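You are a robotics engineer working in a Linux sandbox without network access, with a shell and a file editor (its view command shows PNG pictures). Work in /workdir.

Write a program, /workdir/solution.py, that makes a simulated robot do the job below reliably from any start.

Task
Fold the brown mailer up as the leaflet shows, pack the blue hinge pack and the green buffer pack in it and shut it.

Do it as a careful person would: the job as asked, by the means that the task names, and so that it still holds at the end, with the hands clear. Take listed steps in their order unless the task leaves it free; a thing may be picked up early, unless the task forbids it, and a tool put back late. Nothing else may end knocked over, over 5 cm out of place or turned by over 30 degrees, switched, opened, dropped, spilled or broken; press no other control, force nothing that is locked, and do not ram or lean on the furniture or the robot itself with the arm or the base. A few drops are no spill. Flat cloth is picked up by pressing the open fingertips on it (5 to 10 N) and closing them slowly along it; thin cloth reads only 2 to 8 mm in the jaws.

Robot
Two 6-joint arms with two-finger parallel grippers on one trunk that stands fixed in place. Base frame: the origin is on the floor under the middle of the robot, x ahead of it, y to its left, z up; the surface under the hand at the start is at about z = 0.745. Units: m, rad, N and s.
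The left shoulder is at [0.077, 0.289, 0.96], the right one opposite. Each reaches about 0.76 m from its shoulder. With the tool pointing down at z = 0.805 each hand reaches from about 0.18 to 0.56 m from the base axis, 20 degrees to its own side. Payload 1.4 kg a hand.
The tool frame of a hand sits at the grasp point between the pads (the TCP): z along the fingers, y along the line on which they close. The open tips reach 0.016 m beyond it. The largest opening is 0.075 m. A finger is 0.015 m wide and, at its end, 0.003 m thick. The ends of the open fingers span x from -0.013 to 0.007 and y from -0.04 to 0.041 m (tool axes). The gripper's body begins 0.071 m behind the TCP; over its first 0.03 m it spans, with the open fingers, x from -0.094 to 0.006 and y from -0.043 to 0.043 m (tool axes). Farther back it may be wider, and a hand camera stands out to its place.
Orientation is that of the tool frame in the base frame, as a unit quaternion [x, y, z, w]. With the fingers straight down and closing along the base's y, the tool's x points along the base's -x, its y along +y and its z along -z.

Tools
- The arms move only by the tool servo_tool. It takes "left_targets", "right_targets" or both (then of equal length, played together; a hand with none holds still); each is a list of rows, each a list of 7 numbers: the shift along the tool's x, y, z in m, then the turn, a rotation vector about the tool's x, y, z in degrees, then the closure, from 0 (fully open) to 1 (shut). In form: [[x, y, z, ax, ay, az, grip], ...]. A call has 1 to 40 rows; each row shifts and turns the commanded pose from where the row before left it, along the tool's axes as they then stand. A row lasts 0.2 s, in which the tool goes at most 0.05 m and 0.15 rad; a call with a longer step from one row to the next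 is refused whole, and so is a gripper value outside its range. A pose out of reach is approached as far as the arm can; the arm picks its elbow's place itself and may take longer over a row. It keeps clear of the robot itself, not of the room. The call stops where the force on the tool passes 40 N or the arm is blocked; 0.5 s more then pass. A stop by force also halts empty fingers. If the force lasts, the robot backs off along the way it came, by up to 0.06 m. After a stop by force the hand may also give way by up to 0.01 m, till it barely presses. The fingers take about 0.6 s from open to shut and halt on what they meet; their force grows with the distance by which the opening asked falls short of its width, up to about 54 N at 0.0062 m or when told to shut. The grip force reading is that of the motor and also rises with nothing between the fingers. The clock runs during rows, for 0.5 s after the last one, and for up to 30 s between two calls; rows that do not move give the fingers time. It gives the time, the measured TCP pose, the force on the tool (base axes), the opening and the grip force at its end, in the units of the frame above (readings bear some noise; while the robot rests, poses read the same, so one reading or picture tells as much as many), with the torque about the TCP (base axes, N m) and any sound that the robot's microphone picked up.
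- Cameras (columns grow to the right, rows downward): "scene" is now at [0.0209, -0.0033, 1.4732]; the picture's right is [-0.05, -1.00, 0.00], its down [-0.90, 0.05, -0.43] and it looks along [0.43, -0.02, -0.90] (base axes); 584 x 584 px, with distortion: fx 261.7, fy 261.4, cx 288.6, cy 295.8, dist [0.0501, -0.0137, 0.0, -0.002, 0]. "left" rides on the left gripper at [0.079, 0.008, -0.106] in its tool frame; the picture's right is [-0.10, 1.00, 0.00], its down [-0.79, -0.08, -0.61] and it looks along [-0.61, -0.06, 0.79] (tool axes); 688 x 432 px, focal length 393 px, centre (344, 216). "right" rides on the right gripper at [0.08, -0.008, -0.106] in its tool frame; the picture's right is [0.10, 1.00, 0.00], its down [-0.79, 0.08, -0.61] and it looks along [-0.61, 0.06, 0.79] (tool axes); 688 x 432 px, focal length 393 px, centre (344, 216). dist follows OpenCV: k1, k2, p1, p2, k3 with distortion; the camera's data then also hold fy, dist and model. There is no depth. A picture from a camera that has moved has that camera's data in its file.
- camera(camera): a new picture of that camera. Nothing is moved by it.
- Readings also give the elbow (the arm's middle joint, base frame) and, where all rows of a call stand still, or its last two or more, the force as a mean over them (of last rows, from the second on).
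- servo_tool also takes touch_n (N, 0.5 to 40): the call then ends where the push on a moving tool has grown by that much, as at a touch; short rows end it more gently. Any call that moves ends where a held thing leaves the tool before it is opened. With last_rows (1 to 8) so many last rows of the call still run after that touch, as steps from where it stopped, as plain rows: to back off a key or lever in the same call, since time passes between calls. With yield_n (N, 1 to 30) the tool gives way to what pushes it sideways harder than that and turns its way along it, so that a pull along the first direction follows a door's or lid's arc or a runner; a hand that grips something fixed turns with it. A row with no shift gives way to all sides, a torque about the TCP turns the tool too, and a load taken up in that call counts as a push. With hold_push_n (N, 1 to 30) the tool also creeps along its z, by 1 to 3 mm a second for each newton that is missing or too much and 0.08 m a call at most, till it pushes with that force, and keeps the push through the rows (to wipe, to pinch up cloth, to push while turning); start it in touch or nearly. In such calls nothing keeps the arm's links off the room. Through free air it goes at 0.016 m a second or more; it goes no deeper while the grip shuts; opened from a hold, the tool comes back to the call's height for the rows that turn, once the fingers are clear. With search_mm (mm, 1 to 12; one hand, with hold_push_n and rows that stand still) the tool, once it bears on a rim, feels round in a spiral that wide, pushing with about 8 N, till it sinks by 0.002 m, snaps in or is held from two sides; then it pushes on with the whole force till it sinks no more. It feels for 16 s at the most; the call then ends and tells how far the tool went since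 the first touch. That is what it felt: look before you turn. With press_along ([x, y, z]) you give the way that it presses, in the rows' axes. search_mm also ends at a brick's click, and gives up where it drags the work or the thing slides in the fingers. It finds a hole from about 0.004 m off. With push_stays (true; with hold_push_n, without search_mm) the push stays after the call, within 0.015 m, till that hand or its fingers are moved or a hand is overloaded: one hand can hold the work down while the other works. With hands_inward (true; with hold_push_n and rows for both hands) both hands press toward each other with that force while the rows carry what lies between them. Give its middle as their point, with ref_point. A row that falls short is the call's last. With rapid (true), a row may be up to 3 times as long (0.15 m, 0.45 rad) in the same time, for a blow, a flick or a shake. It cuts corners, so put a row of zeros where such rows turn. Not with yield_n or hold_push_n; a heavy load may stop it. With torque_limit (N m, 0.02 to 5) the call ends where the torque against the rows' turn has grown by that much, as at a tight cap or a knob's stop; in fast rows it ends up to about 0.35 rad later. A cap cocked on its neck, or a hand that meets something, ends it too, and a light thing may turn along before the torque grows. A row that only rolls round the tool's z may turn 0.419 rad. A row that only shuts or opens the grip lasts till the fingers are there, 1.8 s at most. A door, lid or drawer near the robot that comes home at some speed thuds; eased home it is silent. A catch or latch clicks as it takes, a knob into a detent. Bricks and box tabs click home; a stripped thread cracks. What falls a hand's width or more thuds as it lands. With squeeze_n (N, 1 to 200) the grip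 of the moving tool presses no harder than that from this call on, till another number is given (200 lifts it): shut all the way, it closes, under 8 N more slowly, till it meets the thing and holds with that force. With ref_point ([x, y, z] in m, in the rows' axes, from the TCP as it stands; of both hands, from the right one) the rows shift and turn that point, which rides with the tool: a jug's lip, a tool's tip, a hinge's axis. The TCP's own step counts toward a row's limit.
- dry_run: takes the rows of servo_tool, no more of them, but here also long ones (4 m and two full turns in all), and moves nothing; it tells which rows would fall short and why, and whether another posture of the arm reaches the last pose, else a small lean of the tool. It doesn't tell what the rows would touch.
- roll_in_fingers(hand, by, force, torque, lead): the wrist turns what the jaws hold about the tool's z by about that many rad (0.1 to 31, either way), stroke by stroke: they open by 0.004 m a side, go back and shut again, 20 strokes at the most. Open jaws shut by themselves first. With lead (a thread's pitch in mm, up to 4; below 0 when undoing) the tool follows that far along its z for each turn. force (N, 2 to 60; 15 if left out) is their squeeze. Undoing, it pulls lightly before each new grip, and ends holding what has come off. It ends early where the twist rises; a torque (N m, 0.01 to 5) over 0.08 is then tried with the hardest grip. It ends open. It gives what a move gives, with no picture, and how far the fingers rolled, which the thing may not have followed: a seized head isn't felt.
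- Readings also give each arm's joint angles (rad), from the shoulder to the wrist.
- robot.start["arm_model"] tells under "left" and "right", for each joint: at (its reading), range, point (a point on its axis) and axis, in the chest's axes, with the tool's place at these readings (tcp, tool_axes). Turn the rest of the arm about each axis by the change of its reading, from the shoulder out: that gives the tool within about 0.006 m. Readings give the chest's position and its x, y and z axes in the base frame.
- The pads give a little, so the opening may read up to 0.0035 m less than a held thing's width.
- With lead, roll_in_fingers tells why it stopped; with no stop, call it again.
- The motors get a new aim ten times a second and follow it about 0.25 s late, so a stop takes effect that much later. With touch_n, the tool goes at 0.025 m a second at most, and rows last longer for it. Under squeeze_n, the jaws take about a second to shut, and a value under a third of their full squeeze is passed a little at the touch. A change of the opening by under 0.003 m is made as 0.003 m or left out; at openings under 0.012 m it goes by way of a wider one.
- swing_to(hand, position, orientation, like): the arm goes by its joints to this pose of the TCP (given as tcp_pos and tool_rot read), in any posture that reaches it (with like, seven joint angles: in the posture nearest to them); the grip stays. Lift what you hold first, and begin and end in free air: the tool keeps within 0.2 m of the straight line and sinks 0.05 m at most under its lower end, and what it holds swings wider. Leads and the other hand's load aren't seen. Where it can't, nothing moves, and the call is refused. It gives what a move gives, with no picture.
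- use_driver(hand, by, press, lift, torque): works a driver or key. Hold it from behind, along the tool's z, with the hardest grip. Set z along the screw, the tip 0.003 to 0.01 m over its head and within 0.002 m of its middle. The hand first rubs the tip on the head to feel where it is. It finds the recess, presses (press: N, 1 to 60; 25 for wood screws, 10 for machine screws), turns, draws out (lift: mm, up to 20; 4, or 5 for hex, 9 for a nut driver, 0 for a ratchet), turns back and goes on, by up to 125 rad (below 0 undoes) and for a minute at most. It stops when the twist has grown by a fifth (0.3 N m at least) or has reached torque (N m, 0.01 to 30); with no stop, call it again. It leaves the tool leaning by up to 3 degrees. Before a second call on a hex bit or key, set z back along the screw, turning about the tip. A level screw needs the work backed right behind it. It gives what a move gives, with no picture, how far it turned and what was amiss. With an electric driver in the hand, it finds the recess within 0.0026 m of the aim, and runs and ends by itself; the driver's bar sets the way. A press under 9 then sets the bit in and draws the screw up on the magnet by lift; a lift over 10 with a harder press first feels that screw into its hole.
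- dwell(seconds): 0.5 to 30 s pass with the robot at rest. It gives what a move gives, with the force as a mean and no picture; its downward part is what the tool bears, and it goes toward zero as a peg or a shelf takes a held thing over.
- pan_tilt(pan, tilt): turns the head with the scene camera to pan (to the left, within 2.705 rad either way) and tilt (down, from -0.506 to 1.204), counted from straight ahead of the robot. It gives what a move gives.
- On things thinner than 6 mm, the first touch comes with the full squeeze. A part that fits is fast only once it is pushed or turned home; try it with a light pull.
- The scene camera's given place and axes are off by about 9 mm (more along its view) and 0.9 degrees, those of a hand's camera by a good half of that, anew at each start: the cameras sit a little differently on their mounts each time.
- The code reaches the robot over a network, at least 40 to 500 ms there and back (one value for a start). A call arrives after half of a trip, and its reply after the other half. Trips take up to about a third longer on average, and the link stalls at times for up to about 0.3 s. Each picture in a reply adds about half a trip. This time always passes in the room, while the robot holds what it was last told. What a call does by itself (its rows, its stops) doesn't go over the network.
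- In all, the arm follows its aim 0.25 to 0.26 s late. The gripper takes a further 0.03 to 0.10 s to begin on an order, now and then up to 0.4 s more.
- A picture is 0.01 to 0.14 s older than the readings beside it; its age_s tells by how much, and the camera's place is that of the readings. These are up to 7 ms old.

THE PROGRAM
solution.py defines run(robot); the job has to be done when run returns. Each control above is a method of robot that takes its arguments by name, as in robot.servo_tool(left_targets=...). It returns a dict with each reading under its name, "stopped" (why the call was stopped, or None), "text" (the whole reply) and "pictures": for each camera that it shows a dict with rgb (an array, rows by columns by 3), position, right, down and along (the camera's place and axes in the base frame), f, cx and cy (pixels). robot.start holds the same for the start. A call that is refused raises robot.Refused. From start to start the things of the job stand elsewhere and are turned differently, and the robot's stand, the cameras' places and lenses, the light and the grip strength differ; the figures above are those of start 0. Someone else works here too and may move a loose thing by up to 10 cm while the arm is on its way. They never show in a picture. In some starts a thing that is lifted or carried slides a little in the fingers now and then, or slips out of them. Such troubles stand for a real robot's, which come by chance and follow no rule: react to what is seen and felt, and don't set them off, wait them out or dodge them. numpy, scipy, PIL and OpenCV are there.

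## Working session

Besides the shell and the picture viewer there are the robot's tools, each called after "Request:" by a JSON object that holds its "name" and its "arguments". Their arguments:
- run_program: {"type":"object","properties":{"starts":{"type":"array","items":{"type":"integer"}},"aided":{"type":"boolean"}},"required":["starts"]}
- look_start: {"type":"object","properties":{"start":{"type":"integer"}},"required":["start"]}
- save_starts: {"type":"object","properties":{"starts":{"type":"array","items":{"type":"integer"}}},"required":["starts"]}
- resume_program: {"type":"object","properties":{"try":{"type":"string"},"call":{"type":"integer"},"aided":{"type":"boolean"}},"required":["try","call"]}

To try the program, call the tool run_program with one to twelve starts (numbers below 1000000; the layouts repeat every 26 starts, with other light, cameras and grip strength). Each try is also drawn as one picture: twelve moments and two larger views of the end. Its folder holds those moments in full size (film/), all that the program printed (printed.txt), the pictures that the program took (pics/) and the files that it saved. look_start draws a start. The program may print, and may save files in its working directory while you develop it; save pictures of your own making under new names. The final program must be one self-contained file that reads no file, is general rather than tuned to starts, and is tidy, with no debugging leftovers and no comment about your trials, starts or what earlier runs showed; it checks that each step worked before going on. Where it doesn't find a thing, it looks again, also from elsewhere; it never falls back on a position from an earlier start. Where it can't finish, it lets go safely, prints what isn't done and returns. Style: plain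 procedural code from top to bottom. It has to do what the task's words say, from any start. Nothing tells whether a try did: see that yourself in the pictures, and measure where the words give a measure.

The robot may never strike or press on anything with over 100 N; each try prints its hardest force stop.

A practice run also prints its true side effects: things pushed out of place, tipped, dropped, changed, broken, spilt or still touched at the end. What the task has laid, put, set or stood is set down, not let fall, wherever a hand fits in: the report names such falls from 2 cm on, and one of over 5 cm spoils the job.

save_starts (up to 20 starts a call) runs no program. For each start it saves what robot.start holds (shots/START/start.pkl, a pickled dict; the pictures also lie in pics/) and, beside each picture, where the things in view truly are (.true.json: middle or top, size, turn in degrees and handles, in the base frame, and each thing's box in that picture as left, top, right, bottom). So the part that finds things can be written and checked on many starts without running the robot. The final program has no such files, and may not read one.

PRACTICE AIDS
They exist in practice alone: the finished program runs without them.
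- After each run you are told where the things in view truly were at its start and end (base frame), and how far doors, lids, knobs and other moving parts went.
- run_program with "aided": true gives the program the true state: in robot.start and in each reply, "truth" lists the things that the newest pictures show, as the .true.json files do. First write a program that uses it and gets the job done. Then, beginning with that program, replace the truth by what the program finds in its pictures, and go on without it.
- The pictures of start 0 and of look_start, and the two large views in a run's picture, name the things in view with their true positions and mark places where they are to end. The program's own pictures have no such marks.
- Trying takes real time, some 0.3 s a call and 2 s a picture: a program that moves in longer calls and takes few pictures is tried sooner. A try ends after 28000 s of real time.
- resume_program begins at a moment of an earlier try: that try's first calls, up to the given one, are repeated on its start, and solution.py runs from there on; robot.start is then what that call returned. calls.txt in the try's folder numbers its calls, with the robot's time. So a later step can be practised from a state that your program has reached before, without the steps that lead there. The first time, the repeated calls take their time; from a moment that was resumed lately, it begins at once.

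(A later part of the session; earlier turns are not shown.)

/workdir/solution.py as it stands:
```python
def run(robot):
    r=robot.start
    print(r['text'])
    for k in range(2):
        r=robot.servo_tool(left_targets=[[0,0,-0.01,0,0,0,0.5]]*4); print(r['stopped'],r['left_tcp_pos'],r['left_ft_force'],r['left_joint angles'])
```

```bash
cd /workdir; cat src/d_walls.py
```

```text
# ------------------------------------------------------------------------------ holding and lifting

def bear_on(hand, x, y, tool, gap, force):
    """Holds flat card down with the fingertips."""
    go(hand, at((x, y, 130), tool, gap), at((x, y, 14)))
    go(hand, at((x, y, 3)), pressing(at((x, y, 3)), force), step=4)


def brace(hand):
    bear_on(hand, 0, 42, pointing(-90, 30, -90), 52.5, 14)


def lift_off(hand, x=0, y=10, z=130):
    """Eases a hand off what it bears on, takes it away by this much and parks it."""
    position = where(hand)
    go(hand, at(position), at(position + [x, y, z]))
    park(hand)


def flick(hand, edge, width, gap, top):
    """Bends up a flat flap: one fingertip is drawn onto its edge and whipped up, which hooks it."""
    tool = pointing(-90, 20)

    def fingertip(inward, z):
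        return at(vec(edge[0], edge[1] - inward, z) - tool[:, 1] * gap / 2, tool, gap)

    def on_arc(angle):
        return fingertip(width - (width - 11) * cos(angle), 2 + (width - 11) * sin(angle))

    for _ in range(3):
        go(hand, fingertip(-4, max(50, where(hand)[2] - 40)), fingertip(-4, 12))
        go(hand, fingertip(-4, 1), pressing(fingertip(-4, 1), 2.5), step=4)
        table = min(8, where(hand)[2] - fingertip(0, 0).position[2])
        go(hand, pressing(fingertip(-2, table), 2), pressing(fingertip(25, table), 1.5), step=4)
        wait(1)
        go(hand, fingertip(width - (width - 25) * cos(45), table + width * sin(45)), step=100, rapid=True)
        wait(0.5)
        if where(hand)[1] - aim(hand).position[1] > 6.5:
            break
        go(hand, fingertip(-15, 45), fingertip(-15, 70))
    go(hand, on_arc(55), on_arc(65), on_arc(top), step=10)
    wait(2)
    go(hand, on_arc(60), on_arc(45), fingertip(-15, 55), fingertip(-25, 75))


# ------------------------------------------------------------------------- the front and back walls

FRONT, BACK = -1, 1

# Corners of the hand camera and of the gripper's body, in the tool's axes.
BULK = np.array([(96, y, z) for y in (-20, 20) for z in (-116, -146)]
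                + [(x, y, -83) for x in (6, -94) for y in (-45, 45)])


def on_ear(end, wall, ear, up, out, slant=20, gap=None):
    """The jaws round the ear of an end wall, so far up the wall and out along the ear."""
    upward = vec(end * cos(wall), 0, sin(wall))
    outward = vec(-end * sin(wall) * sin(ear), cos(ear), cos(wall) * sin(ear))
    z, x = -outward * cos(slant) - upward * sin(slant), outward * sin(slant) - upward * cos(slant)
    position = vec(end * 66.5, 105, 1.5) + upward * up + outward * out
    return at(position, np.column_stack([x, np.cross(z, x), z]), gap)


def by_back_ear(wall, ear, clearance, x=0):
    """The back wall held by its ear, with the mailer lifted as far as the gripper's bulk needs."""
    point = on_ear(BACK, wall, ear, 45, 38)
    return moved(point, x=x, z=max(0, clearance - (BULK @ point.tool.T + point.position)[:, 2].min()))


def on_front_wall(angle, up, gap=None):
    return on_ear(FRONT, angle, 0, up, -135, 90, gap)


def draw_in_blank(hand):
    """Strokes the flat blank to where the hands reach all round it; it follows about half the way.

    A stroke beside the blank's middle also turns it, here a little towards the other hand.
    """
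    for _ in range(7):
        way = vec(min(0, 300 - S.box['x']), np.clip(S.box['y'], -100, 100) - S.box['y'])
        length = np.linalg.norm(way)
        if length < 12:
            return
        x, y = rot_z(-S.box['yaw'])[:2, :2] @ way * [1, SIDE[hand]] / length
        aside = np.clip(350 * (-2 - SIDE[hand] * S.box['yaw']) / length, -40, 40)
        stroke = vec(x, y) * (length + 26)
        bear_on(hand, 90 + aside * y, -aside * x, pointing(0, 28), 0, 4)
        go(hand, moved(aim(hand), *stroke), step=8)
        lift_off(hand)
        note_shift(hand, *stroke / 2)
        survey()
    raise RuntimeError('the blank has not come along')


def bend_up_back_ear(hand):
    """Gets the flat blank's back ear off the table, as a handle for the back wall."""
    beside = on_ear(BACK, 0, 36, 42, 90, 0, 38)
    bear_on(OTHER[hand], 20, 30, pointing(-90, 30), 0, 14)
    for _ in range(5):
        flick(hand, (95, 165), 60, OPEN, 84)
        go(hand, beside, on_ear(BACK, 0, 36, 42, 38, 0))
        lifted = pinch(hand)
        go(hand, at(gap=38), beside, moved(beside, z=40))
        if lifted:
            break
    require(lifted, 'the back ear cannot be lifted')
    lift_off(OTHER[hand])
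    S.box[f'{hand} back ear'] = 36


def raise_back_wall(hand):
    """Overbends the back wall by its ear, then swings it back so that the front comes off the table."""
    wall, ear = S.box['back'], S.box[f'{hand} back ear']
    go(hand, on_ear(BACK, wall, ear, 45, 85, 0, 38), on_ear(BACK, wall, ear, 45, 38))
    require(pinch(hand), 'the back ear is not in the jaws')
    shift = 420 - S.box['x']
    swing = ((20, 33, 10, 0), (45, 25, 20, 0), (70, 15, 25, 0), (90, 5, 25, shift / 3),
             (110, 0, 20, shift * 2 / 3), (130, -8, 22, shift), (148, -18, 22, shift))
    go(hand, *(by_back_ear(*pose) for pose in swing if pose[0] > wall), step=10, turn=4)
    note_shift(hand, shift)
    S.box.update({'back': 77, 'lid': 1, f'{hand} back ear': 8})
    require(opening(hand) > 1, 'the back ear has slipped out of the jaws')
    wait(28)
    swing = ((130, -8, 22), (110, 0, 20), (90, 5, 20), (75, 12, 15), (58, 20, 10))
    go(hand, *(by_back_ear(*pose) for pose in swing), step=10, turn=4)
    note_shift(hand, 12, -4, 3.3)


def raise_front_wall(hand):
    """Takes the front wall while the other hand keeps it off the table, and folds it up."""
    other = OTHER[hand]
    around = on_front_wall(47, 34, OPEN)
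    go(hand, moved(around, x=-45, z=110))
    for _ in range(3):
        go(hand, moved(around, x=-45, z=12))
        go(hand, moved(around, z=8), step=8)
        if pinch(hand):
            break
        go(hand, at(gap=OPEN), moved(around, x=-45, z=12))
        go(other, moved(aim(other), z=5), step=4)
    require(opening(hand) < 10, 'the front wall is not in the jaws')
    go(other, by_back_ear(74, 16, 6), step=10, turn=3)
    held = aim(other)
    go(other, at(gap=22))
    go(other, at(held.position - 70 * held.tool[:, 2] + [0, 0, 10]))
    park(other)
    shift = vec(408 - S.box['x'], SIDE[hand] * (np.clip(S.box['y'], -130, 130) - S.box['y']), 0)
    turn, way = -S.box['yaw'] * SIDE[hand], []
    for angle, share in ((60, 0), (75, 0.3), (90, 0.7), (105, 1)):
        point, turned = on_front_wall(angle, 30), rot_z(share * turn)
        way.append(at(turned @ point.position + share * shift + [0, 0, 2], turned @ point.tool))
    go(hand, *way, step=10, turn=4)
    note_shift(hand, *shift[:2], turn)
    go(hand, on_front_wall(85, 30), on_front_wall(58, 30), step=10, turn=4)
    go(hand, at(gap=22))
    go(hand, on_front_wall(58, 120))


def raise_end_walls():
    hand = S.lead
    survey({'back': 0}, {'back': 40}, {'back': 75})
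    if S.box['back'] < 20:
        S.box['back'] = 0
        draw_in_blank(OTHER[hand])
        bend_up_back_ear(hand)
        survey()
        S.box['back'] = 0
    raise_back_wall(hand)
    raise_front_wall(OTHER[hand])
    survey({'front': 50}, {'front': 0})
    require(S.box['front'] > 25 and S.box['back'] > 55, 'an end wall has not stayed up')


def crease_front_wall():
    """Pushes the front wall far over, so that it stays nearly upright."""
    hand, tool = OTHER[S.lead], pointing(0, 20, -90)

    def behind_wall(angle, up=50, force=0):
        return at((-66.5 - up * cos(angle) - 4.5 * sin(angle), -40, 1.5 + up * sin(angle) - 4.5 * cos(angle)),
                  tool, 0, vec(sin(angle), 0, cos(angle)) * force)

    survey()
    bear_on(OTHER[hand], 0, 205, pointing(-90, 30), 0, 22)
    go(hand, at((-135, -40, 100), tool, 0), at((-130, -40, 45)))
    swing = (30, 45, 60, 80, 100, 120, 135, 146)
    go(hand, *(behind_wall(angle, force=angle / 45) for angle in swing), step=10)
    wait(10)
    go(hand, behind_wall(130), behind_wall(110, 55), behind_wall(80, 60), at((-100, -40, 120)))
    park(hand)
    lift_off(OTHER[hand])
    survey({'front': 79}, {'front': 50})
    require(S.box['front'] > 65, 'the front wall has not stayed up')


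# ---------------------------------------------------------------------------------------- the ears

def behind_ear(end, wall, ear, up, out, tool=None):
    """The shut fingertips against the outer face of an ear."""
    share = np.interp(ear, (50, 110), (0, 1))
    if tool is None and end == FRONT:
        tool = pointing(-85 + 10 * share, 50, -20 - 25 * share)
    elif tool is None:
        tool = pointing(-90 + 30 * share, 50, 45 * share)
    outside = vec(end * sin(wall) * cos(ear), sin(ear), -cos(wall) * cos(ear))
    return at(on_ear(end, wall, ear, up, out).position + 4.5 * outside, tool, 0)


def push_in_ear(hand, end, wall):
    """Folds an ear in, pushing low on it so that its wall is not bent."""
    start = behind_ear(end, wall, -28 if end == FRONT else -15, 18, 56)
    go(hand, moved(start, y=70, z=90), moved(start, y=35, z=10), start)
    swing = ((0, 18, 50), (20, 18, 47), (40, 20, 45), (60, 22, 45),
             (80, 23, 45), (100, 23, 45), (120, 23, 45), (135, 23, 45))
    go(hand, *(behind_ear(end, wall, *pose) for pose in swing), step=12)
    wait(3)
    back = [behind_ear(end, wall, ear, 23, 45) for ear in (120, 95, 65)]
    go(hand, *back, moved(back[-1], y=50, z=40), step=15)
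    go(hand, moved(aim(hand), y=20, z=60))


def overbend_ear(hand, end):
    """Folds an ear further in, once its wall is held upright by the other side."""
    tool = pointing(-90, 30, -95) if end == FRONT else pointing(-42, 40, -90)
    swing = [behind_ear(end, 88, ear, 40, 46, tool) for ear in (35, 55, 75, 95, 115, 135, 158)]
    go(hand, moved(swing[0], y=20, z=70), swing[0])
    go(hand, *swing[1:], step=12)
    wait(8)
    go(hand, *swing[5:1:-1], moved(swing[2], y=25, z=70), step=15)


def fold_ears(hand):
    survey()
    brace(OTHER[hand])
    push_in_ear(hand, FRONT, 78)
    push_in_ear(hand, BACK, S.box['back'])
    park(hand)
    lift_off(OTHER[hand])
    S.box[f'{hand} front ear'] = 70
    survey({f'{hand} back ear': 72}, {f'{hand} back ear': 10})
    require(S.box['back'] > 60, 'the back wall has fallen')
    require(S.box[f'{hand} back ear'] > 50, f'the {hand} back ear has not stayed in')
    if sticks_out(side_view(hand), f'{hand} front ear'):
        S.box[f'{hand} front ear'] = 0
        raise RuntimeError(f'the {hand} front ear has not stayed in')


# ----------------------------------------------------------------------------------- the side walls

def across(y, z, lean, gap, pitch=28, x=-14):
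    """The jaws closing across a side wall, leant outwards and pitched to keep clear of the lid."""
    return at((x, y, z), rot_x(-lean) @ pointing(0, pitch), gap)


def spanning(inner, outer):
    """The jaws with their two fingertips at these (y, z)."""
    (y, z), span = (vec(*inner) + outer) / 2, vec(*outer) - inner
    return across(y, z, -np.degrees(np.arctan2(span[1], span[0])), np.linalg.norm(span))


def outer_tip_at(y, z, lean, gap):
    return across(y - gap / 2 * cos(lean), z + gap / 2 * sin(lean), lean, gap, pitch=25)


def inner_tip_at(y, z, lean, gap):
    return across(y + gap / 2 * cos(lean), z - gap / 2 * sin(lean), lean, gap)


def on_strip(outer, bend, along, under=0):
    """The (y, z) of a point on the side strip, so far beyond the top of its outer wall."""
    return (108 + 68 * cos(outer) + along * cos(outer + bend) + under * sin(outer + bend),
            1.5 + 68 * sin(outer) + along * sin(outer + bend) - under * cos(outer + bend))


def by_strip(outer, bend, along=42, gap=0):
    return across(*on_strip(outer, bend, along), 90 - outer - bend, gap, pitch=25)


def on_inner_wall(drop, along):
    """The (y, z) of a point on the inner wall as it turns down from the top of the outer one."""
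    return 101 - along * cos(drop) - 1.5 * sin(drop), 69.5 - along * sin(drop) + 1.5 * cos(drop)


def lift_strip(hand):
    """Gets a side strip off the table and creases it, so that it stays raised."""
    for _ in range(6):
        flick(hand, (0, 248), 72, 30, 75)
        go(hand, outer_tip_at(275, 50, 45, 60), outer_tip_at(266, 4, 55, 60), outer_tip_at(222, 4, 55, 60),
           step=12)
        if pinch(hand):
            break
        go(hand, at(gap=52), outer_tip_at(275, 50, 45, 60))
    require(opening(hand) > 1, f'the {hand} side strip cannot be lifted')
    swing = ((15, 28), (30, 20), (45, 15), (60, 12), (80, 10))
    go(hand, *(by_strip(*pose) for pose in swing), step=12, turn=4)
    wait(5)
    go(hand, by_strip(60, 12), by_strip(40, 12), step=12, turn=4)
    go(hand, at(gap=30))
    go(hand, by_strip(40, 10, 95, 30), inner_tip_at(270, 90, 48, 0))


def stand_up_strip(hand):
    """Pushes the strip up from below till one finger is behind the outer wall and one over the rest."""
    go(hand, inner_tip_at(270, 50, 52, 0), inner_tip_at(262, 18, 52, 0), inner_tip_at(235, 25, 54, 0),
       inner_tip_at(*on_strip(20, 15, 37, 3), 56, 0))
    go(hand, inner_tip_at(*on_strip(40, 20, 37, 3), 58, 20), inner_tip_at(*on_strip(60, 22, 37, 3), 60, 45),
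       inner_tip_at(*on_strip(80, 25, 37, 3), 62, 62), spanning((86, 99), (116, 45)),
       spanning((71, 83), (111, 42)), step=10, turn=4)


def crease_strip(hand):
    go(hand, spanning((67, 72), (111, 39)), spanning((66, 62), (111, 36)), spanning((68, 52), (111, 32)),
       step=10, turn=4)
    wait(10)


def roll_in_strip(hand):
    """Rolls the inner wall down over the ears, then pinches the double wall and slides it into its slots."""
    roll = ((32, 50, 111, 25), (45, 56, 111, 18), (60, 56, 111, 15), (72, 56, 111, 14), (80, 56, 109.5, 12))
    go(hand, *(spanning(on_inner_wall(drop, along), outer) for drop, along, *outer in roll),
       across(103, 14, 0, 10), step=8, turn=3)
    S.heard = ''
    for _ in range(3):
        go(hand, at(gap=0), squeeze_n=200)
        wait(1)
        go(hand, across(104.5, 28, 0, 0), step=4, turn=2)
        go(hand, at(gap=0), squeeze_n=18)
        go(hand, *(pressing(across(104.5, 22 - force / 3, 0, 0), force) for force in (8, 16, 20)), step=4)
        wait(2)
        go(hand, at(where(hand)), step=4)
        if 'click' in S.heard:
            break
        go(hand, at(gap=16), across(104.5, 24, 0, 16), step=4)
    go(hand, at(gap=24), squeeze_n=200)
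    lift_off(hand, -10, 0, 100)


def clamp_ears(hand):
    """Holds the mailer down and its end walls upright by the ears of the side that is still open."""
    go(hand, at((0, 200, 170), pointing(-90, 20, 45), OPEN), at((0, 92, 100), pointing(-90, 50, 90)))
    go(hand, at((0, 92, 76)), pressing(at((0, 92, 73)), 5), step=4)
    go(hand, pressing(at((0, 92, 72)), 12), pressing(at((0, 92, 68), gap=24), 20), step=0.7)


def unclamp_ears(hand):
    position = where(hand)
    go(hand, at(position), at(position + [0, 10, 40]), at((0, 200, 170), pointing(-90, 20, 45)))
    park(hand)


def grip_side_wall(hand, force=0, x=-14):
    """Holds the tray by a finished side wall, bearing down with a force."""
    go(hand, across(104.5, 130, 0, 30, x=x), across(104.5, 45, 0, 30, x=x))
    require(pinch(hand), f'the {hand} side wall is not in the jaws')
    go(hand, pressing(aim(hand), force), step=4)


def free_side_wall(hand):
    go(hand, at(where(hand)))
    go(hand, at(gap=30))
    lift_off(hand, -20, 0, 100)


def survey_side(hand):
    """Looks at a side strip; tells whether it is locked in."""
    names = [f'{hand} {part}' for part in ('outer', 'top', 'inner')]
    stages = ((90, 90, 90), (70, 60, 70), (50, 45, 60), (35, 10, 10), (1, 1, 1))
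    survey(*(dict(zip(names, angles)) for angles in stages))
    return S.box[names[0]] > 82


def fold_side_wall(order):
    """Rolls the first or the second side strip up over its ears and locks it into the floor."""
    hand = S.lead if order == 'first' else OTHER[S.lead]
    other = OTHER[hand]
    if not survey_side(hand):
        flat = S.box[f'{hand} outer'] < 20
        if order == 'first':
            brace(other)
        else:
            centre_mailer()
            grip_side_wall(other, 14)
        if flat and order == 'second':
            overbend_ear(hand, FRONT)
            overbend_ear(hand, BACK)
        if flat:
            lift_strip(hand)
        stand_up_strip(hand)
        if order == 'first':
            lift_off(other)
            clamp_ears(other)
        crease_strip(hand)
        if order == 'first':
            unclamp_ears(other)
        roll_in_strip(hand)
        if order == 'second':
            free_side_wall(other)
        S.box.update({'front': 88, 'back': 88, f'{hand} front ear': 90, f'{hand} back ear': 90})
        require(survey_side(hand), f'the {hand} side wall has not locked')
    go(hand, at((0, 103, 130), pointing(0, 22, -90), 0), at((0, 103, 85)))
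    go(hand, at((0, 103, 73)), pressing(at((0, 103, 72)), 22), step=4)
    wait(2)
    go(hand, at((0, 103, 72)), at((0, 103, 130)))
    require(survey_side(hand), f'the {hand} side wall has not locked')


def centre_mailer():
    """Sees to it that the tray stands where both hands reach all round it; returns a view of it."""
    for _ in range(3):
        view = survey()
        if np.hypot(S.box['x'] - 420, S.box['y']) < 15 and abs(S.box['yaw']) < 6:
            return view
        grip_side_wall(S.lead, x=-36)
        S.box.update(x=420, y=0, yaw=0)
        go(S.lead, across(104.5, 45, 0, 0, x=-36), step=12, turn=3)
        free_side_wall(S.lead)
    raise RuntimeError('the tray has not come along')
```

```bash
cd /workdir; cat src/e_packs.py src/f_lid.py
```

```text
# ---------------------------------------------------------------------------------------- the packs

def to_mailer(hand, x, y, bearing):
    """A place on the table and a bearing, from the base frame to a hand's mailer frame."""
    axes, origin = frame_of(S.box)
    position = axes.T @ (vec(x, y, S.box['z']) - origin)
    return position * [1, SIDE[hand], 1], (bearing - S.box['yaw']) * SIDE[hand]


def can_take(hand, point):
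    """Whether a hand reaches a pose, with its bulk clear of the tray and of the upright lid."""
    position, tool = pose_at(hand, joints_for(hand, point.position, point.tool, S.arm[hand].home))
    x, y, z = (BULK @ tool.T + position).T
    misses = np.linalg.norm([position - point.position, rotation_vector(tool @ point.tool.T)], axis=1)
    return misses.max() < 2 and not np.any((y < 128) & (x > -85) & (z < 90) | (y < 175) & (x > 45))


def hovering(grasp):
    return at(grasp.position + grasp.tool @ [30, 0, -78], grasp.tool, OPEN)


def plan_grasp(hand, place, pitch):
    """A pitched grasp across a pack's width that keeps the hand's camera off the robot, or None."""
    x, y, bearing = place
    bearing = (bearing + 90) % 180 - 90
    for heading in (bearing, bearing - np.copysign(180, bearing)):
        middle, azimuth = to_mailer(hand, x, y, heading)
        grasp = at(middle + [0, 0, 7], pointing(azimuth, pitch, azimuth), OPEN)
        camera = x - (96 * cos(pitch) + 162 * sin(pitch)) * cos(heading) - 20 * abs(sin(heading))
        poses = (grasp, moved(grasp, z=70), grasp if pitch else hovering(grasp))
        if camera > TRUNK and abs(heading) < 120 and all(can_take(hand, pose) for pose in poses):
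            return grasp
    return None


def drag_pack(hand, start, end):
    """Slides a pack with the shut fingertips on its top; one that leans or stands on edge is laid flat."""
    way = ((min(start[0], -8), max(start[1], 200), 130), (*start, 75), (*start, 15))

    def merit(tool):
        nearest = S.box['x'] + start[0] + (BULK @ tool[0]).min()
        return min(nearest, TRUNK), sum(can_take(hand, at(position, tool)) for position in way)

    attitudes = ((0, 38), (-45, 42, -10), (-90, 20), (-90, 45), (-90, 20, -90))
    tool = max((pointing(*attitude) for attitude in attitudes), key=merit)
    go(hand, at(way[0], tool, 0), at(way[1]))
    for z in range(60, 0, -8):
        go(hand, at((*start, z)), step=5)
        if where(hand)[2] > z + 4:
            break
    go(hand, pressing(at((*start, where(hand)[2])), 4), pressing(at((*end, 22)), 4), step=6)
    lag = np.clip(end - where(hand)[:2], -20, 20)
    go(hand, moved(aim(hand), *lag), step=4)
    lift_off(hand, -15, 0, 110)


def search_pack(name):
    """A hand and a place where it can take a pack. One that lies badly is first drawn into the open."""
    for _ in range(3):
        view = centre_mailer()
        place, spot = find_pack(view, name), spot_of(view, name)
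        for hand in HANDS:
            for x, y in ((330, 330), (470, 330), (400, 450), (300, 200)):
                if place is None and spot is None:
                    go(hand, at(to_mailer(hand, x, SIDE[hand] * y, 0)[0] + [0, 0, 220], pointing(0, 0), OPEN))
                    view = look(hand)
                    place, spot = find_pack(view, name), spot_of(view, name)
            park(hand)
        require(place or spot is not None, f'the {name} is not to be seen')
        x, y = to_mailer('left', *place)[0][:2] if place else spot
        hand = 'left' if y > 0 else 'right'
        if place and abs(y) > 190 and plan_grasp(hand, place, 0):
            return hand, place
        drag_pack(hand, (x, abs(y)), (np.clip(x, -50, -10), 300 if abs(abs(y) - 300) > 40 else 370))
    raise RuntimeError(f'the {name} cannot be taken as it lies')


def look_closely(hand, name, place):
    """A pack's place as the hand's camera sees it from just above; the pack may have been moved."""
    for _ in range(3):
        upright = plan_grasp(hand, place, 0)
        require(upright, f'the {name} lies out of reach')
        go(hand, moved(hovering(upright), z=50), hovering(upright))
        before, place = place, find_pack(look(hand), name)
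        require(place, f'the {name} is not where it was')
        if np.hypot(place[0] - before[0], place[1] - before[1]) < 15:
            break
    return place


def offset_in_jaws(hand, name):
    """How far the middle of the held pack lies ahead of the fingertips, judged by its near end."""
    width, length, _ = PACKS[name][0]
    require(abs(opening(hand) - width) < 6, f'the {name} is not in the jaws')
    position, tool = pose_at(hand, settled_joints(hand))
    points = coloured_points(look(hand), name, max(0, position[2] - 5)) * [1, SIDE[hand], 1] - position
    ahead = points[np.abs(points @ tool[:, 1]) < width / 3] @ np.cross(tool[:, 1], [0, 0, 1])
    offset = np.percentile(ahead, 1) + length / 2 if len(ahead) > 500 else np.inf
    require(abs(offset) < 14, f'the {name} sits badly in the jaws')
    return offset


def take_pack(hand, name, grasp):
    require(grasp, f'the {name} lies out of reach')
    go(hand, moved(grasp, z=70), moved(grasp, z=30))
    go(hand, grasp, step=10)
    go(hand, at(gap=0), squeeze_n=20)
    offset_in_jaws(hand, name)


def put_in(name, y):
    """Lays a pack lengthwise in the tray, this far to the left of its middle.

    The hand is pitched to clear the upright lid. A pack that cannot be taken so is first turned square.
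    """
    hand, place = search_pack(name)
    place = look_closely(hand, name, place)
    if plan_grasp(hand, place, 28) is None:
        take_pack(hand, name, plan_grasp(hand, place, 0))
        aside = SIDE[hand] * np.clip(aim(hand).position[1], 280, 380)
        place = (S.box['x'] - 20, S.box['y'] + aside, S.box['yaw'])
        go(hand, at(to_mailer(hand, *place)[0] + [0, 0, 7], pointing(0, 0)), step=12)
        go(hand, at(gap=OPEN), squeeze_n=200)
        go(hand, moved(aim(hand), z=80))
        place = look_closely(hand, name, place)
    take_pack(hand, name, plan_grasp(hand, place, 28))
    held = aim(hand)
    go(hand, moved(held, z=25), at((-8, max(240, held.position[1]), 35), pointing(0, 28)), at((-8, 230, 35)))
    spot = vec(4 - offset_in_jaws(hand, name), SIDE[hand] * y)
    for way in (((-8, 180, 102), (-8, spot[1], 102)), ((*spot, 70), (*spot, 35))):
        go(hand, *map(at, way))
        require(opening(hand) > 40, f'the {name} has slipped out of the jaws')
    go(hand, at((*(2 * spot - where(hand)[:2]), 9)), step=5)
    go(hand, at(gap=opening(hand) + 10), squeeze_n=200)
    go(hand, moved(aim(hand), x=-19, z=120), moved(aim(hand), x=-30, y=200, z=130))


def in_tray(spot):
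    return spot is not None and (np.abs(spot) < (75, 100)).all()


def pack(name):
    """Gets a pack into its own half of the tray, clear of the walls where the lid's flaps go in."""
    view = survey()
    spot, other = (spot_of(view, each) for each in sorted(PACKS, key=lambda each: each != name))
    if not in_tray(spot):
        side = -other[1] if in_tray(other) else 1 if spot is None else spot[1]
        put_in(name, np.copysign(37, side))
        require(in_tray(spot_of(survey(), name)), f'the {name} is not in the tray')

# ------------------------------------------------------------------------------------------ the lid

def on_lid(lid, point):
    """A point on the lid at this angle, given from the middle of its hinge with the lid upright."""
    return vec(66.5, 0, 70) + rot_y(-lid) @ point


def on_tuck(lid, tuck, y, along, outside=0):
    return on_lid(lid, vec(0, y, 128) + rot_y(-tuck) @ vec(outside, 0, along))


def by_tuck(lid, tuck, y=66, gap=None):
    """The jaws round the tuck flap, from the side."""
    return at(on_tuck(lid, tuck, y, 32), rot_y(-lid - tuck) @ pointing(-90, 75, -90), gap)


def by_wing(wing, along=32, gap=None):
    """The jaws round a wing of the upright lid."""
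    point = vec(-along * sin(wing), 97 + along * cos(wing), 72)
    return at(on_lid(0, point), pointing(wing - 90, 62, wing - 90), gap)


def behind_wing(wing, gap=50):
    """One fingertip against the outer face of a wing, the other one behind the lid."""
    point = vec(-43 * sin(wing) + 2 * cos(wing) + gap / 2, 97 + 43 * cos(wing) + 2 * sin(wing), 58)
    return at(on_lid(0, point), pointing(-90, 74, -90), gap)


def squeezing_wing(wing):
    """The jaws closing a wing towards the lid."""
    gap = 45 * sin(wing) + 5
    return at(on_lid(0, vec(1.5 - gap / 2, 97 + 45 * cos(wing), 58)), pointing(-90, 74, -90), gap)


def behind_lid(lid, force=0):
    return at(on_lid(lid, vec(5, 30, 100)), pointing(-104, 56, -104), 0, rot_y(-lid) @ [-force, 0, 0])


def front_tip_on_tuck(lid, tuck, pitch):
    tool = pointing(0, pitch, -90)
    return at(on_tuck(lid, tuck, 22, 36, 1.5) + 29 * tool[:, 1], tool, 58)


def astride(lid, tuck, force):
    """One fingertip on the tuck flap and one on the lid, so that the jaws set the angle between them."""
    front, back = on_tuck(lid, tuck, 22, 36, 1.5), on_lid(lid, vec(1.5, 22, 96))
    span = back - front
    tool = pointing(0, np.degrees(np.arctan2(span[2], span[0])), -90)
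    return at((front + back) / 2, tool, np.linalg.norm(span), (force, 0, -force / 3))


def back_tip_on_lid(lid, pitch, gap, force):
    tool = pointing(0, pitch, -90)
    return pressing(at(on_lid(lid, vec(1.5, 22, 96)) - tool[:, 1] * gap / 2, tool, gap), force)


def steady(hand, x=-30):
    """Holds the tray down by the top of a side wall, whose outer edge nests between the fingertips."""
    for y in (106, 102, 110):
        top = across(y, 71, 30, 5, pitch=20, x=x)
        go(hand, moved(top, y=45, z=70), moved(top, z=15))
        go(hand, moved(top, z=3), pressing(top, 7), step=4)
        if where(hand)[2] > 57:
            go(hand, pressing(top, 25))
        if where(hand)[2] > 50:
            return
        go(hand, at(where(hand)), at(where(hand) + [0, 20, 90]))
    raise RuntimeError(f'the {hand} hand slips off the side wall')


def fold_tuck(hand):
    centre_mailer()
    grip_side_wall(OTHER[hand], 18, -36)
    tuck = S.box['tuck']
    go(hand, by_tuck(0, tuck, 170, 45), by_tuck(0, tuck))
    require(pinch(hand), 'the tuck flap is not in the jaws')
    go(hand, *(by_tuck(-angle / 7, angle) for angle in range(20, 141, 20) if angle > tuck), step=12)
    wait(10)
    go(hand, by_tuck(-10, 115), by_tuck(-3, 95), by_tuck(3, 78), step=12)
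    go(hand, at(gap=37))
    go(hand, by_tuck(0, 78, 170))
    park(hand)
    free_side_wall(OTHER[hand])
    survey({'tuck': 75}, {'tuck': 45}, {'tuck': 10})
    require(S.box['tuck'] > 55, 'the tuck flap has not stayed bent')


def survey_wing(name):
    """Looks at a wing of the lid; tells whether it is bent in far enough to pass the side wall."""
    survey({name: 88}, {name: 45}, {name: 10})
    return S.box[name] > 85.5


def fold_wing(hand):
    """Bends a wing of the lid in, then squeezes it right over so that it stays square."""
    name = f'{hand} wing'
    if survey_wing(name):
        return
    centre_mailer()
    steady(OTHER[hand])
    if S.box[name] < 30:
        go(hand, by_wing(0, 110, 45), by_wing(0))
        require(pinch(hand), f'the {name} is not in the jaws')
        go(hand, *(by_wing(angle) for angle in (20, 40, 60, 82)), step=12)
        wait(8)
        go(hand, by_wing(62), by_wing(45), step=12)
        go(hand, at(gap=30))
        go(hand, by_wing(40, 105))
    start = behind_wing(20)
    go(hand, moved(start, -20, 70, 10), moved(start, y=40), moved(start, y=5))
    go(hand, *(behind_wing(angle) for angle in (40, 60, 80, 100, 120)), step=10)
    go(hand, *(squeezing_wing(angle) for angle in (130, 140, 162)), step=8)
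    wait(10)
    go(hand, squeezing_wing(135), behind_wing(110, 53), behind_wing(80, 55), step=10)
    go(hand, moved(behind_wing(80, 55), y=80, z=20))
    park(hand)
    lift_off(OTHER[hand], 0, 50, 60)
    require(survey_wing(name), f'the {name} has not stayed in')


def measure_lid(hand):
    """Looks at the lid from the side; from above, a half-open lid has the outline of a shut one."""
    survey(*({'lid': angle} for angle in (1, 20, 35, 89)))
    S.box = likeliest(side_view(hand), [dict(S.box, lid=angle) for angle in range(91, -10, -2)])
    return S.box['lid']


def tip_lid(hand):
    """Pushes the lid over till its wings are in the tray, so that it stays half shut."""
    survey(*({'lid': angle} for angle in (1, 20, 35)))
    if S.box['lid'] < 15:
        for side in HANDS:
            fold_wing(side)
    steady(OTHER[hand], 15)
    start = behind_lid(-8)
    go(hand, moved(start, 10, 130, 20), moved(start, y=60), start)
    go(hand, *(behind_lid(angle, 3) for angle in (10, 25, 40, 55, 66)), step=10)
    wait(10)
    go(hand, behind_lid(55), behind_lid(35), moved(behind_lid(35), y=90, z=50))
    park(hand)
    lift_off(OTHER[hand], 0, 50, 60)
    require(measure_lid(OTHER[hand]) > 25, 'the lid has not stayed tipped')


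def shut_lid(hand):
    """Bends the tuck flap under, leads it down behind the front wall and presses the lid home."""
    if S.box['lid'] <= 25:
        tip_lid(hand)
    survey()
    steady(OTHER[hand], -5)
    start = front_tip_on_tuck(20, 75, 18)
    go(hand, at(start.position + [-20, 60, 40], pointing(0, 30, -90), start.gap), moved(start, z=20))
    go(hand, *(front_tip_on_tuck(lid, 78, pitch) for lid, pitch in ((30, 15), (40, 12), (48, 10))), step=8)
    go(hand, astride(50, 90, 1), astride(50, 105, 2.5), astride(52, 122, 3.5), step=6, turn=4)
    go(hand, astride(62, 120, 3.5), astride(69, 116, 3), step=6, turn=3)
    go(hand, back_tip_on_lid(72, 35, 48, 4), back_tip_on_lid(76, 18, 55, 4), back_tip_on_lid(80, 0, 58, 4),
       step=6, turn=4)
    go(hand, back_tip_on_lid(90, 0, 58, 4), back_tip_on_lid(91, 0, 58, 10), step=5)
    wait(25)
    go(hand, back_tip_on_lid(90, 0, 58, 0), back_tip_on_lid(80, 0, 58, 0), step=4)
    lift_off(hand, 0, 0, 90)
    lift_off(OTHER[hand], 0, 50, 60)
    require(measure_lid(OTHER[hand]) > 78, 'the lid has not stayed shut')


# ------------------------------------------------------------------------------------------ the job

STEPS = [
    ('finding the mailer', calibrate),
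    ('raising the front and back walls', raise_end_walls),
    ('creasing the front wall', crease_front_wall),
    ('folding in the left ears', fold_ears, 'left'),
    ('folding in the right ears', fold_ears, 'right'),
    ('locking the first side wall', fold_side_wall, 'first'),
    ('locking the second side wall', fold_side_wall, 'second'),
    ('centring the tray', centre_mailer),
    ('packing the blue hinge pack', pack, 'blue hinge pack'),
    ('packing the green buffer pack', pack, 'green buffer pack'),
    ('folding the tuck flap', fold_tuck, 'left'),
    ('folding in the left wing', fold_wing, 'left'),
    ('folding in the right wing', fold_wing, 'right'),
    ('tipping the lid', tip_lid, 'right'),
    ('shutting the lid', shut_lid, 'right'),
]


def release(hand):
    """Sets down a pack that a hand holds, eases the hand and opens it a little."""
    if S.arm[hand].gap == 0 and opening(hand) > 40:
        held = aim(hand)
        if play(hand, plan(hand, [moved(held, z=8 - held.position[2])], 5, 5)[0], touch_n=8) is not None:
            take_measured_pose(hand)
    go(hand, at(where(hand)), step=8)
    go(hand, at(gap=min(OPEN, opening(hand) + 20)), squeeze_n=200)


def back_out(hand):
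    held = aim(hand)
    if held.position[2] < 170 or abs(held.position[1]) < 200:
        go(hand, at(held.position - 60 * held.tool[:, 2] + [0, 0, 10]), step=12)
        go(hand, moved(aim(hand), y=20, z=max(0, 130 - aim(hand).position[2])))
    park(hand)


def let_go():
    """Frees both hands; one that is blocked does not hold up the other."""
    for stage in (release, back_out):
        for hand in HANDS:
            with suppress(RuntimeError, S.robot.Refused):
                stage(hand)


def attempt(step, *arguments):
    """Runs a step, up to five times; returns what kept it from being done, or None."""
    for _ in range(5):
        try:
            step(*arguments)
            return None
        except Exception as trouble:
            reason = str(trouble)
        let_go()
    return reason


def run(robot):
    set_up(robot)
    for index, (_, *step) in enumerate(STEPS):
        trouble = attempt(*step)
        if trouble:
            print(f'Not done, because {trouble}:', ', '.join(name for name, *_ in STEPS[index:]))
            return
```

```bash
cd /workdir; cat dev/mk.py dev/hooks.py dev/s.sh dev/v.sh
```

```text
# mk.py [final] [RUN:step] [until=N] : builds solution.py
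import sys,glob,pickle
s='\n\n\n'.join(open(f).read().strip('\n') for f in sorted(glob.glob('/workdir/src/*.py')))+'\n'; A=sys.argv[1:]
if 'final' not in A:
    res=None; until=None
    for a in A:
        if a.startswith('until='): until=int(a[6:])
        elif ':' in a:
            run,step=a.split(':'); d=glob.glob('/workdir/runs/%s*'%run); assert len(d)==1,d
            ck=[c for c in pickle.load(open(d[0]+'/ck.pkl','rb'))['ck'] if c['tag']=='step' and c['step']==int(step)][0]; res=pickle.dumps(ck); print('resume',d[0].split('/')[-1],'call',ck['call'],'t',ck['t'])
    s+=open('/workdir/dev/hooks.py').read()+'RESUME=%r\nUNTIL=%r\n'%(res,until)
    s+=''.join(open('/workdir/dev/'+a).read() for a in A if a.endswith('.py'))
compile(s,'solution.py','exec'); open('/workdir/solution.py','w').write(s); print(len(s.split('\n')),'lines')

# ==== development hooks
import pickle, sys, traceback
np.set_printoptions(precision=1,suppress=True,linewidth=200)
D=SimpleNamespace(calls=0,log=open('log.txt','w'),ck=[],ang={},true0=None,blank=None,raw=None,things={},surveys=[],last='')
def log(*a): D.log.write(' '.join(str(x) for x in a)+'\n'); D.log.flush()
def _ab(n):
    w=n.split(); return {'front':'F','back':'B','lid':'Lid','tuck':'Tuck'}.get(n) or w[0][0]+{'front':'fe','back':'be','outer':'O','top':'T','inner':'I','wing':'W'}[w[1]]
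_TN={'front wall':'F','back wall':'B','lid':'Lid','tuck flap':'Tuck'}
for _s in HANDS: _TN.update({_s+' '+a:_s[0]+b for a,b in (('front ear','fe'),('back ear','be'),('outer wall','O'),('wall top','T'),('inner wall','I'),('lid wing','W'))})
class Proxy:
    def __init__(s,r): s._r=r; s.start=r.start; s.Refused=r.Refused; s.note(r.start)
    def note(s,r):
        t=r.get('truth')
        if t is None: return
        for x in (t['things'] if isinstance(t,dict) else t):
            n=x['name'].replace('brown mailer ','')
            if n in _TN and 'now' in x: D.ang[_TN[n]]=x['now']
            if n=='brown mailer': D.raw=(np.array(x['centre'])*1e3,x['yaw']+90,x['tilt'])
            if n in PACKS: D.things[n]=(np.array(x['centre'])*1e3,x['yaw']+90,x['tilt'])
    def __getattr__(s,name):
        def f(**kw):
            D.calls+=1
            try: r=getattr(s._r,name)(**kw)
            except s.Refused as e: log('  ! REFUSED',D.calls,name,e); raise
            s.note(r)
            extra=[l for l in r['text'].split('\n') if l and not l.startswith(('time_s','left_','right_','left joints','right joints','chest','head pan','stopped','stops so far','pictures','camera'))] if name!='camera' else []
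            if r.get('stopped') or extra: log('  !',D.calls,r.get('stopped') or '',extra)
            return r
        return f
def _inbox(t):
    c=rot_z(D.blank[1]-D.true0[1])@(t[0]-D.true0[0])+D.blank[0] if D.true0 else t[0]; a,o=frame_of(S.box); return a.T@(c-o),t[1]-(D.true0[1]-D.blank[1] if D.true0 else 0)-S.box['yaw'],t[2]
def _state(full=False):
    if D.raw is None: return ''
    p,y,t=_inbox(D.raw); now={n:round(a) for n,a in D.ang.items()}; old=D.last or {}
    s='box %s %.0f%s '%(np.round(p).astype(int),y,' TILT %d'%t if t>2 else '')+' '.join('%s=%d'%(n,a) for n,a in sorted(now.items()) if (a if full else abs(a-old.get(n,0))>1))
    D.last={n:(a if full or abs(a-old.get(n,0))>1 else old.get(n,0)) for n,a in now.items()}; return s
def _caller():
    f=sys._getframe(2)
    while f.f_code.co_name in ('pinch','<genexpr>','go'): f=f.f_back
    return '%s:%d'%(f.f_code.co_name,f.f_lineno-f.f_code.co_firstlineno)
_go,_wait,_survey,_attempt,_run,_require,_fit,_find,_adjust=go,wait,survey,attempt,run,require,fit_mailer,find_pack,adjust
def go(hand,*way,**kw):
    c=_caller(); _go(hand,*way,**kw); p,R=pose_at(hand,settled_joints(hand)); a=aim(hand); e=p-a.position; w=[x for x in way if x.position is not None]
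    short=np.linalg.norm(w[-1].position-a.position) if w else 0
    if c.startswith('park') and np.linalg.norm(e)<4: return
    log('%d t=%.0f %s %s'%(D.calls,S.reply['time_s'],hand[0],c),np.round(p).astype(int),'e',np.round(e).astype(int),'%.0f'%np.linalg.norm(rotation_vector(R@a.tool.T)),'F',np.round(S.reply[hand+'_ft_force']).astype(int),'op %.0f'%opening(hand),'SHORT %.0f'%short if short>2 else '','|',_state())
def wait(seconds):
    _wait(seconds)
    if seconds>1: log('%d   wait %g |'%(D.calls,seconds),_state())
def fit_mailer(view,box,slack):
    b,q=_fit(view,box,slack); m=silhouette(view,b); e=evidence(view); D.q='q=%.2f miss=%d extra=%d'%(q,np.sum((e<0)&grown(m,-1)),np.sum((e>0)&grown(m,20)&~grown(m,1)))
    if q<=.45: log('  POOR FIT',D.q)
    return b,q
def survey(*g):
    old=dict(S.box); c=_caller()
    try: v=_survey(*g)
    finally: D.surveys.append(dict(call=D.calls,box=old,guesses=g,ang=dict(D.ang)))
    log('%d SURVEY %s at %.0f %.0f %.1f moved %.0f %.0f'%(D.calls,c,S.box['x'],S.box['y'],S.box['yaw'],S.box['x']-old['x'],S.box['y']-old['y']),D.q,' '.join('%s=%.0f'%(_ab(n),S.box[n]) for n in PANELS if S.box[n] not in (0,90)),'\n      TRUE',_state(True))
    return v
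def find_pack(view,name):
    r=_find(view,name); t=D.things.get(name)
    log('%d PACK'%D.calls,name,view.camera,r and np.array(r),'true',t and (rot_z(D.blank[1]-D.true0[1])@(t[0]-D.true0[0])+D.blank[0],round((t[1]+D.blank[1]-D.true0[1])%180),t[2])); return r
def adjust(s,f,rough):
    r=_adjust(s,f,rough)
    if len(f)==2:
        log('ADJUST',len(s),'misfit %.2f'%r,{k:round(S.box[k],1) for k in ('x','y','z','yaw')},D.raw,*[(h,S.arm[h].errors) for h in HANDS])
        if D.raw: D.true0=D.raw; D.blank=(frame_of(S.box)[1],S.box['yaw'])
    return r
def require(c,t):
    if not c: log('%d FAILED'%D.calls,t)
    _require(c,t)
def checkpoint(tag):
    D.ck.append(dict(tag=tag,call=D.calls,t=S.reply['time_s'],step=D.step,state=pickle.dumps(({k:v for k,v in vars(S).items() if k not in ('robot','reply')},{k:getattr(D,k) for k in ('ang','true0','blank','raw','things')}))))
    pickle.dump(dict(ck=D.ck,surveys=D.surveys),open('ck.pkl','wb'))
def attempt(step,*a):
    D.step=[i for i,s in enumerate(_ALL) if s[1:]==(step,*a)][0]; log('== STEP',D.step,step.__name__,*a,'call',D.calls,'t=%.0f'%S.reply['time_s']); checkpoint('step'); r=_attempt(step,*a)
    for n,t in D.things.items():
        if step is pack and n==a[0]: log('   PLACED',*_inbox(t))
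    return r
_ALL=list(STEPS); _set_up=set_up
def set_up(robot):
    if RESUME is None: return _set_up(robot)
    ck=pickle.loads(RESUME); assert abs(ck['t']-robot.start['time_s'])<8,(ck['t'],robot.start['time_s'])
    s,d=pickle.loads(ck['state']); vars(S).update(s); vars(D).update(d); D.calls=ck['call']; S.robot=robot; S.reply=robot.start
    if 'left_joint angles' not in S.reply: _wait(0.5)
def run(robot):
    STEPS[:]=_ALL[pickle.loads(RESUME)['step'] if RESUME else 0:UNTIL]
    try: _run(Proxy(robot)); log('== END t=%.0f'%S.reply['time_s'],_state(True))
    except BaseException: log(traceback.format_exc()); raise
    finally: checkpoint('end')
_ml=measure_lid
def measure_lid(h):
    r=_ml(h); log('%d LID'%D.calls,r,'true',D.ang.get('Lid')); return r
_spot,_oij=spot_of,offset_in_jaws
def spot_of(v,n):
    r=_spot(v,n); t=D.things.get(n); log('%d SPOT'%D.calls,n[:5],r,'true',t and '%s %.0f %.0f'%_inbox(t)); return r
def offset_in_jaws(h,n):
    r=_oij(h,n); t=D.things.get(n); log('%d INJAWS'%D.calls,r,'true',t and _inbox(t)[0]*[1,SIDE[h],1]-where(h),t and t[2]); return r
_so=sticks_out
def sticks_out(view,name):
    patch=silhouette(view,dict(S.box,**{name:0}))&~silhouette(view,S.box); log('%d EARCHECK'%D.calls,view.camera,'patch',patch.sum(),'mean %.2f'%evidence(view)[patch].mean(),'true',D.ang.get(view.camera[0]+'fe')); return _so(view,name)
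#!/bin/bash
# s.sh RUN : short summary of each start
for d in /workdir/runs/$1*; do echo "## $(basename $d) flicks $(grep -c 'flick:16' $d/log.txt) $(grep -o 'misfit [0-9.]*' $d/log.txt | tr '\n' ' ')"; awk '/^== STEP/{s=$3} /FAILED|POOR|Traceback|Error|LID|^== END/||(/^  ! /&&!/heard: click, click/){print "  [" s "] " substr($0,1,170)}' $d/log.txt; done
#!/bin/bash
# v.sh RUN_startN from to : log lines of these calls
awk -v a=$2 -v b=$3 '$1~/^[0-9]+$/{on=($1>=a&&$1<=b)} on' /workdir/runs/$1/log.txt | grep -v -E "let_go|release:|back_out:|^ +TRUE" | sed 's/\[ */[/g; s/  */ /g; s/ t=[0-9]*//' | cut -c1-${4:-150}
```

```bash
cd /workdir; sed -i 's/(130, 140, 162)/(130, 140, 160)/' src/f_lid.py; python3 dev/mk.py
```

```text
1760 lines
```

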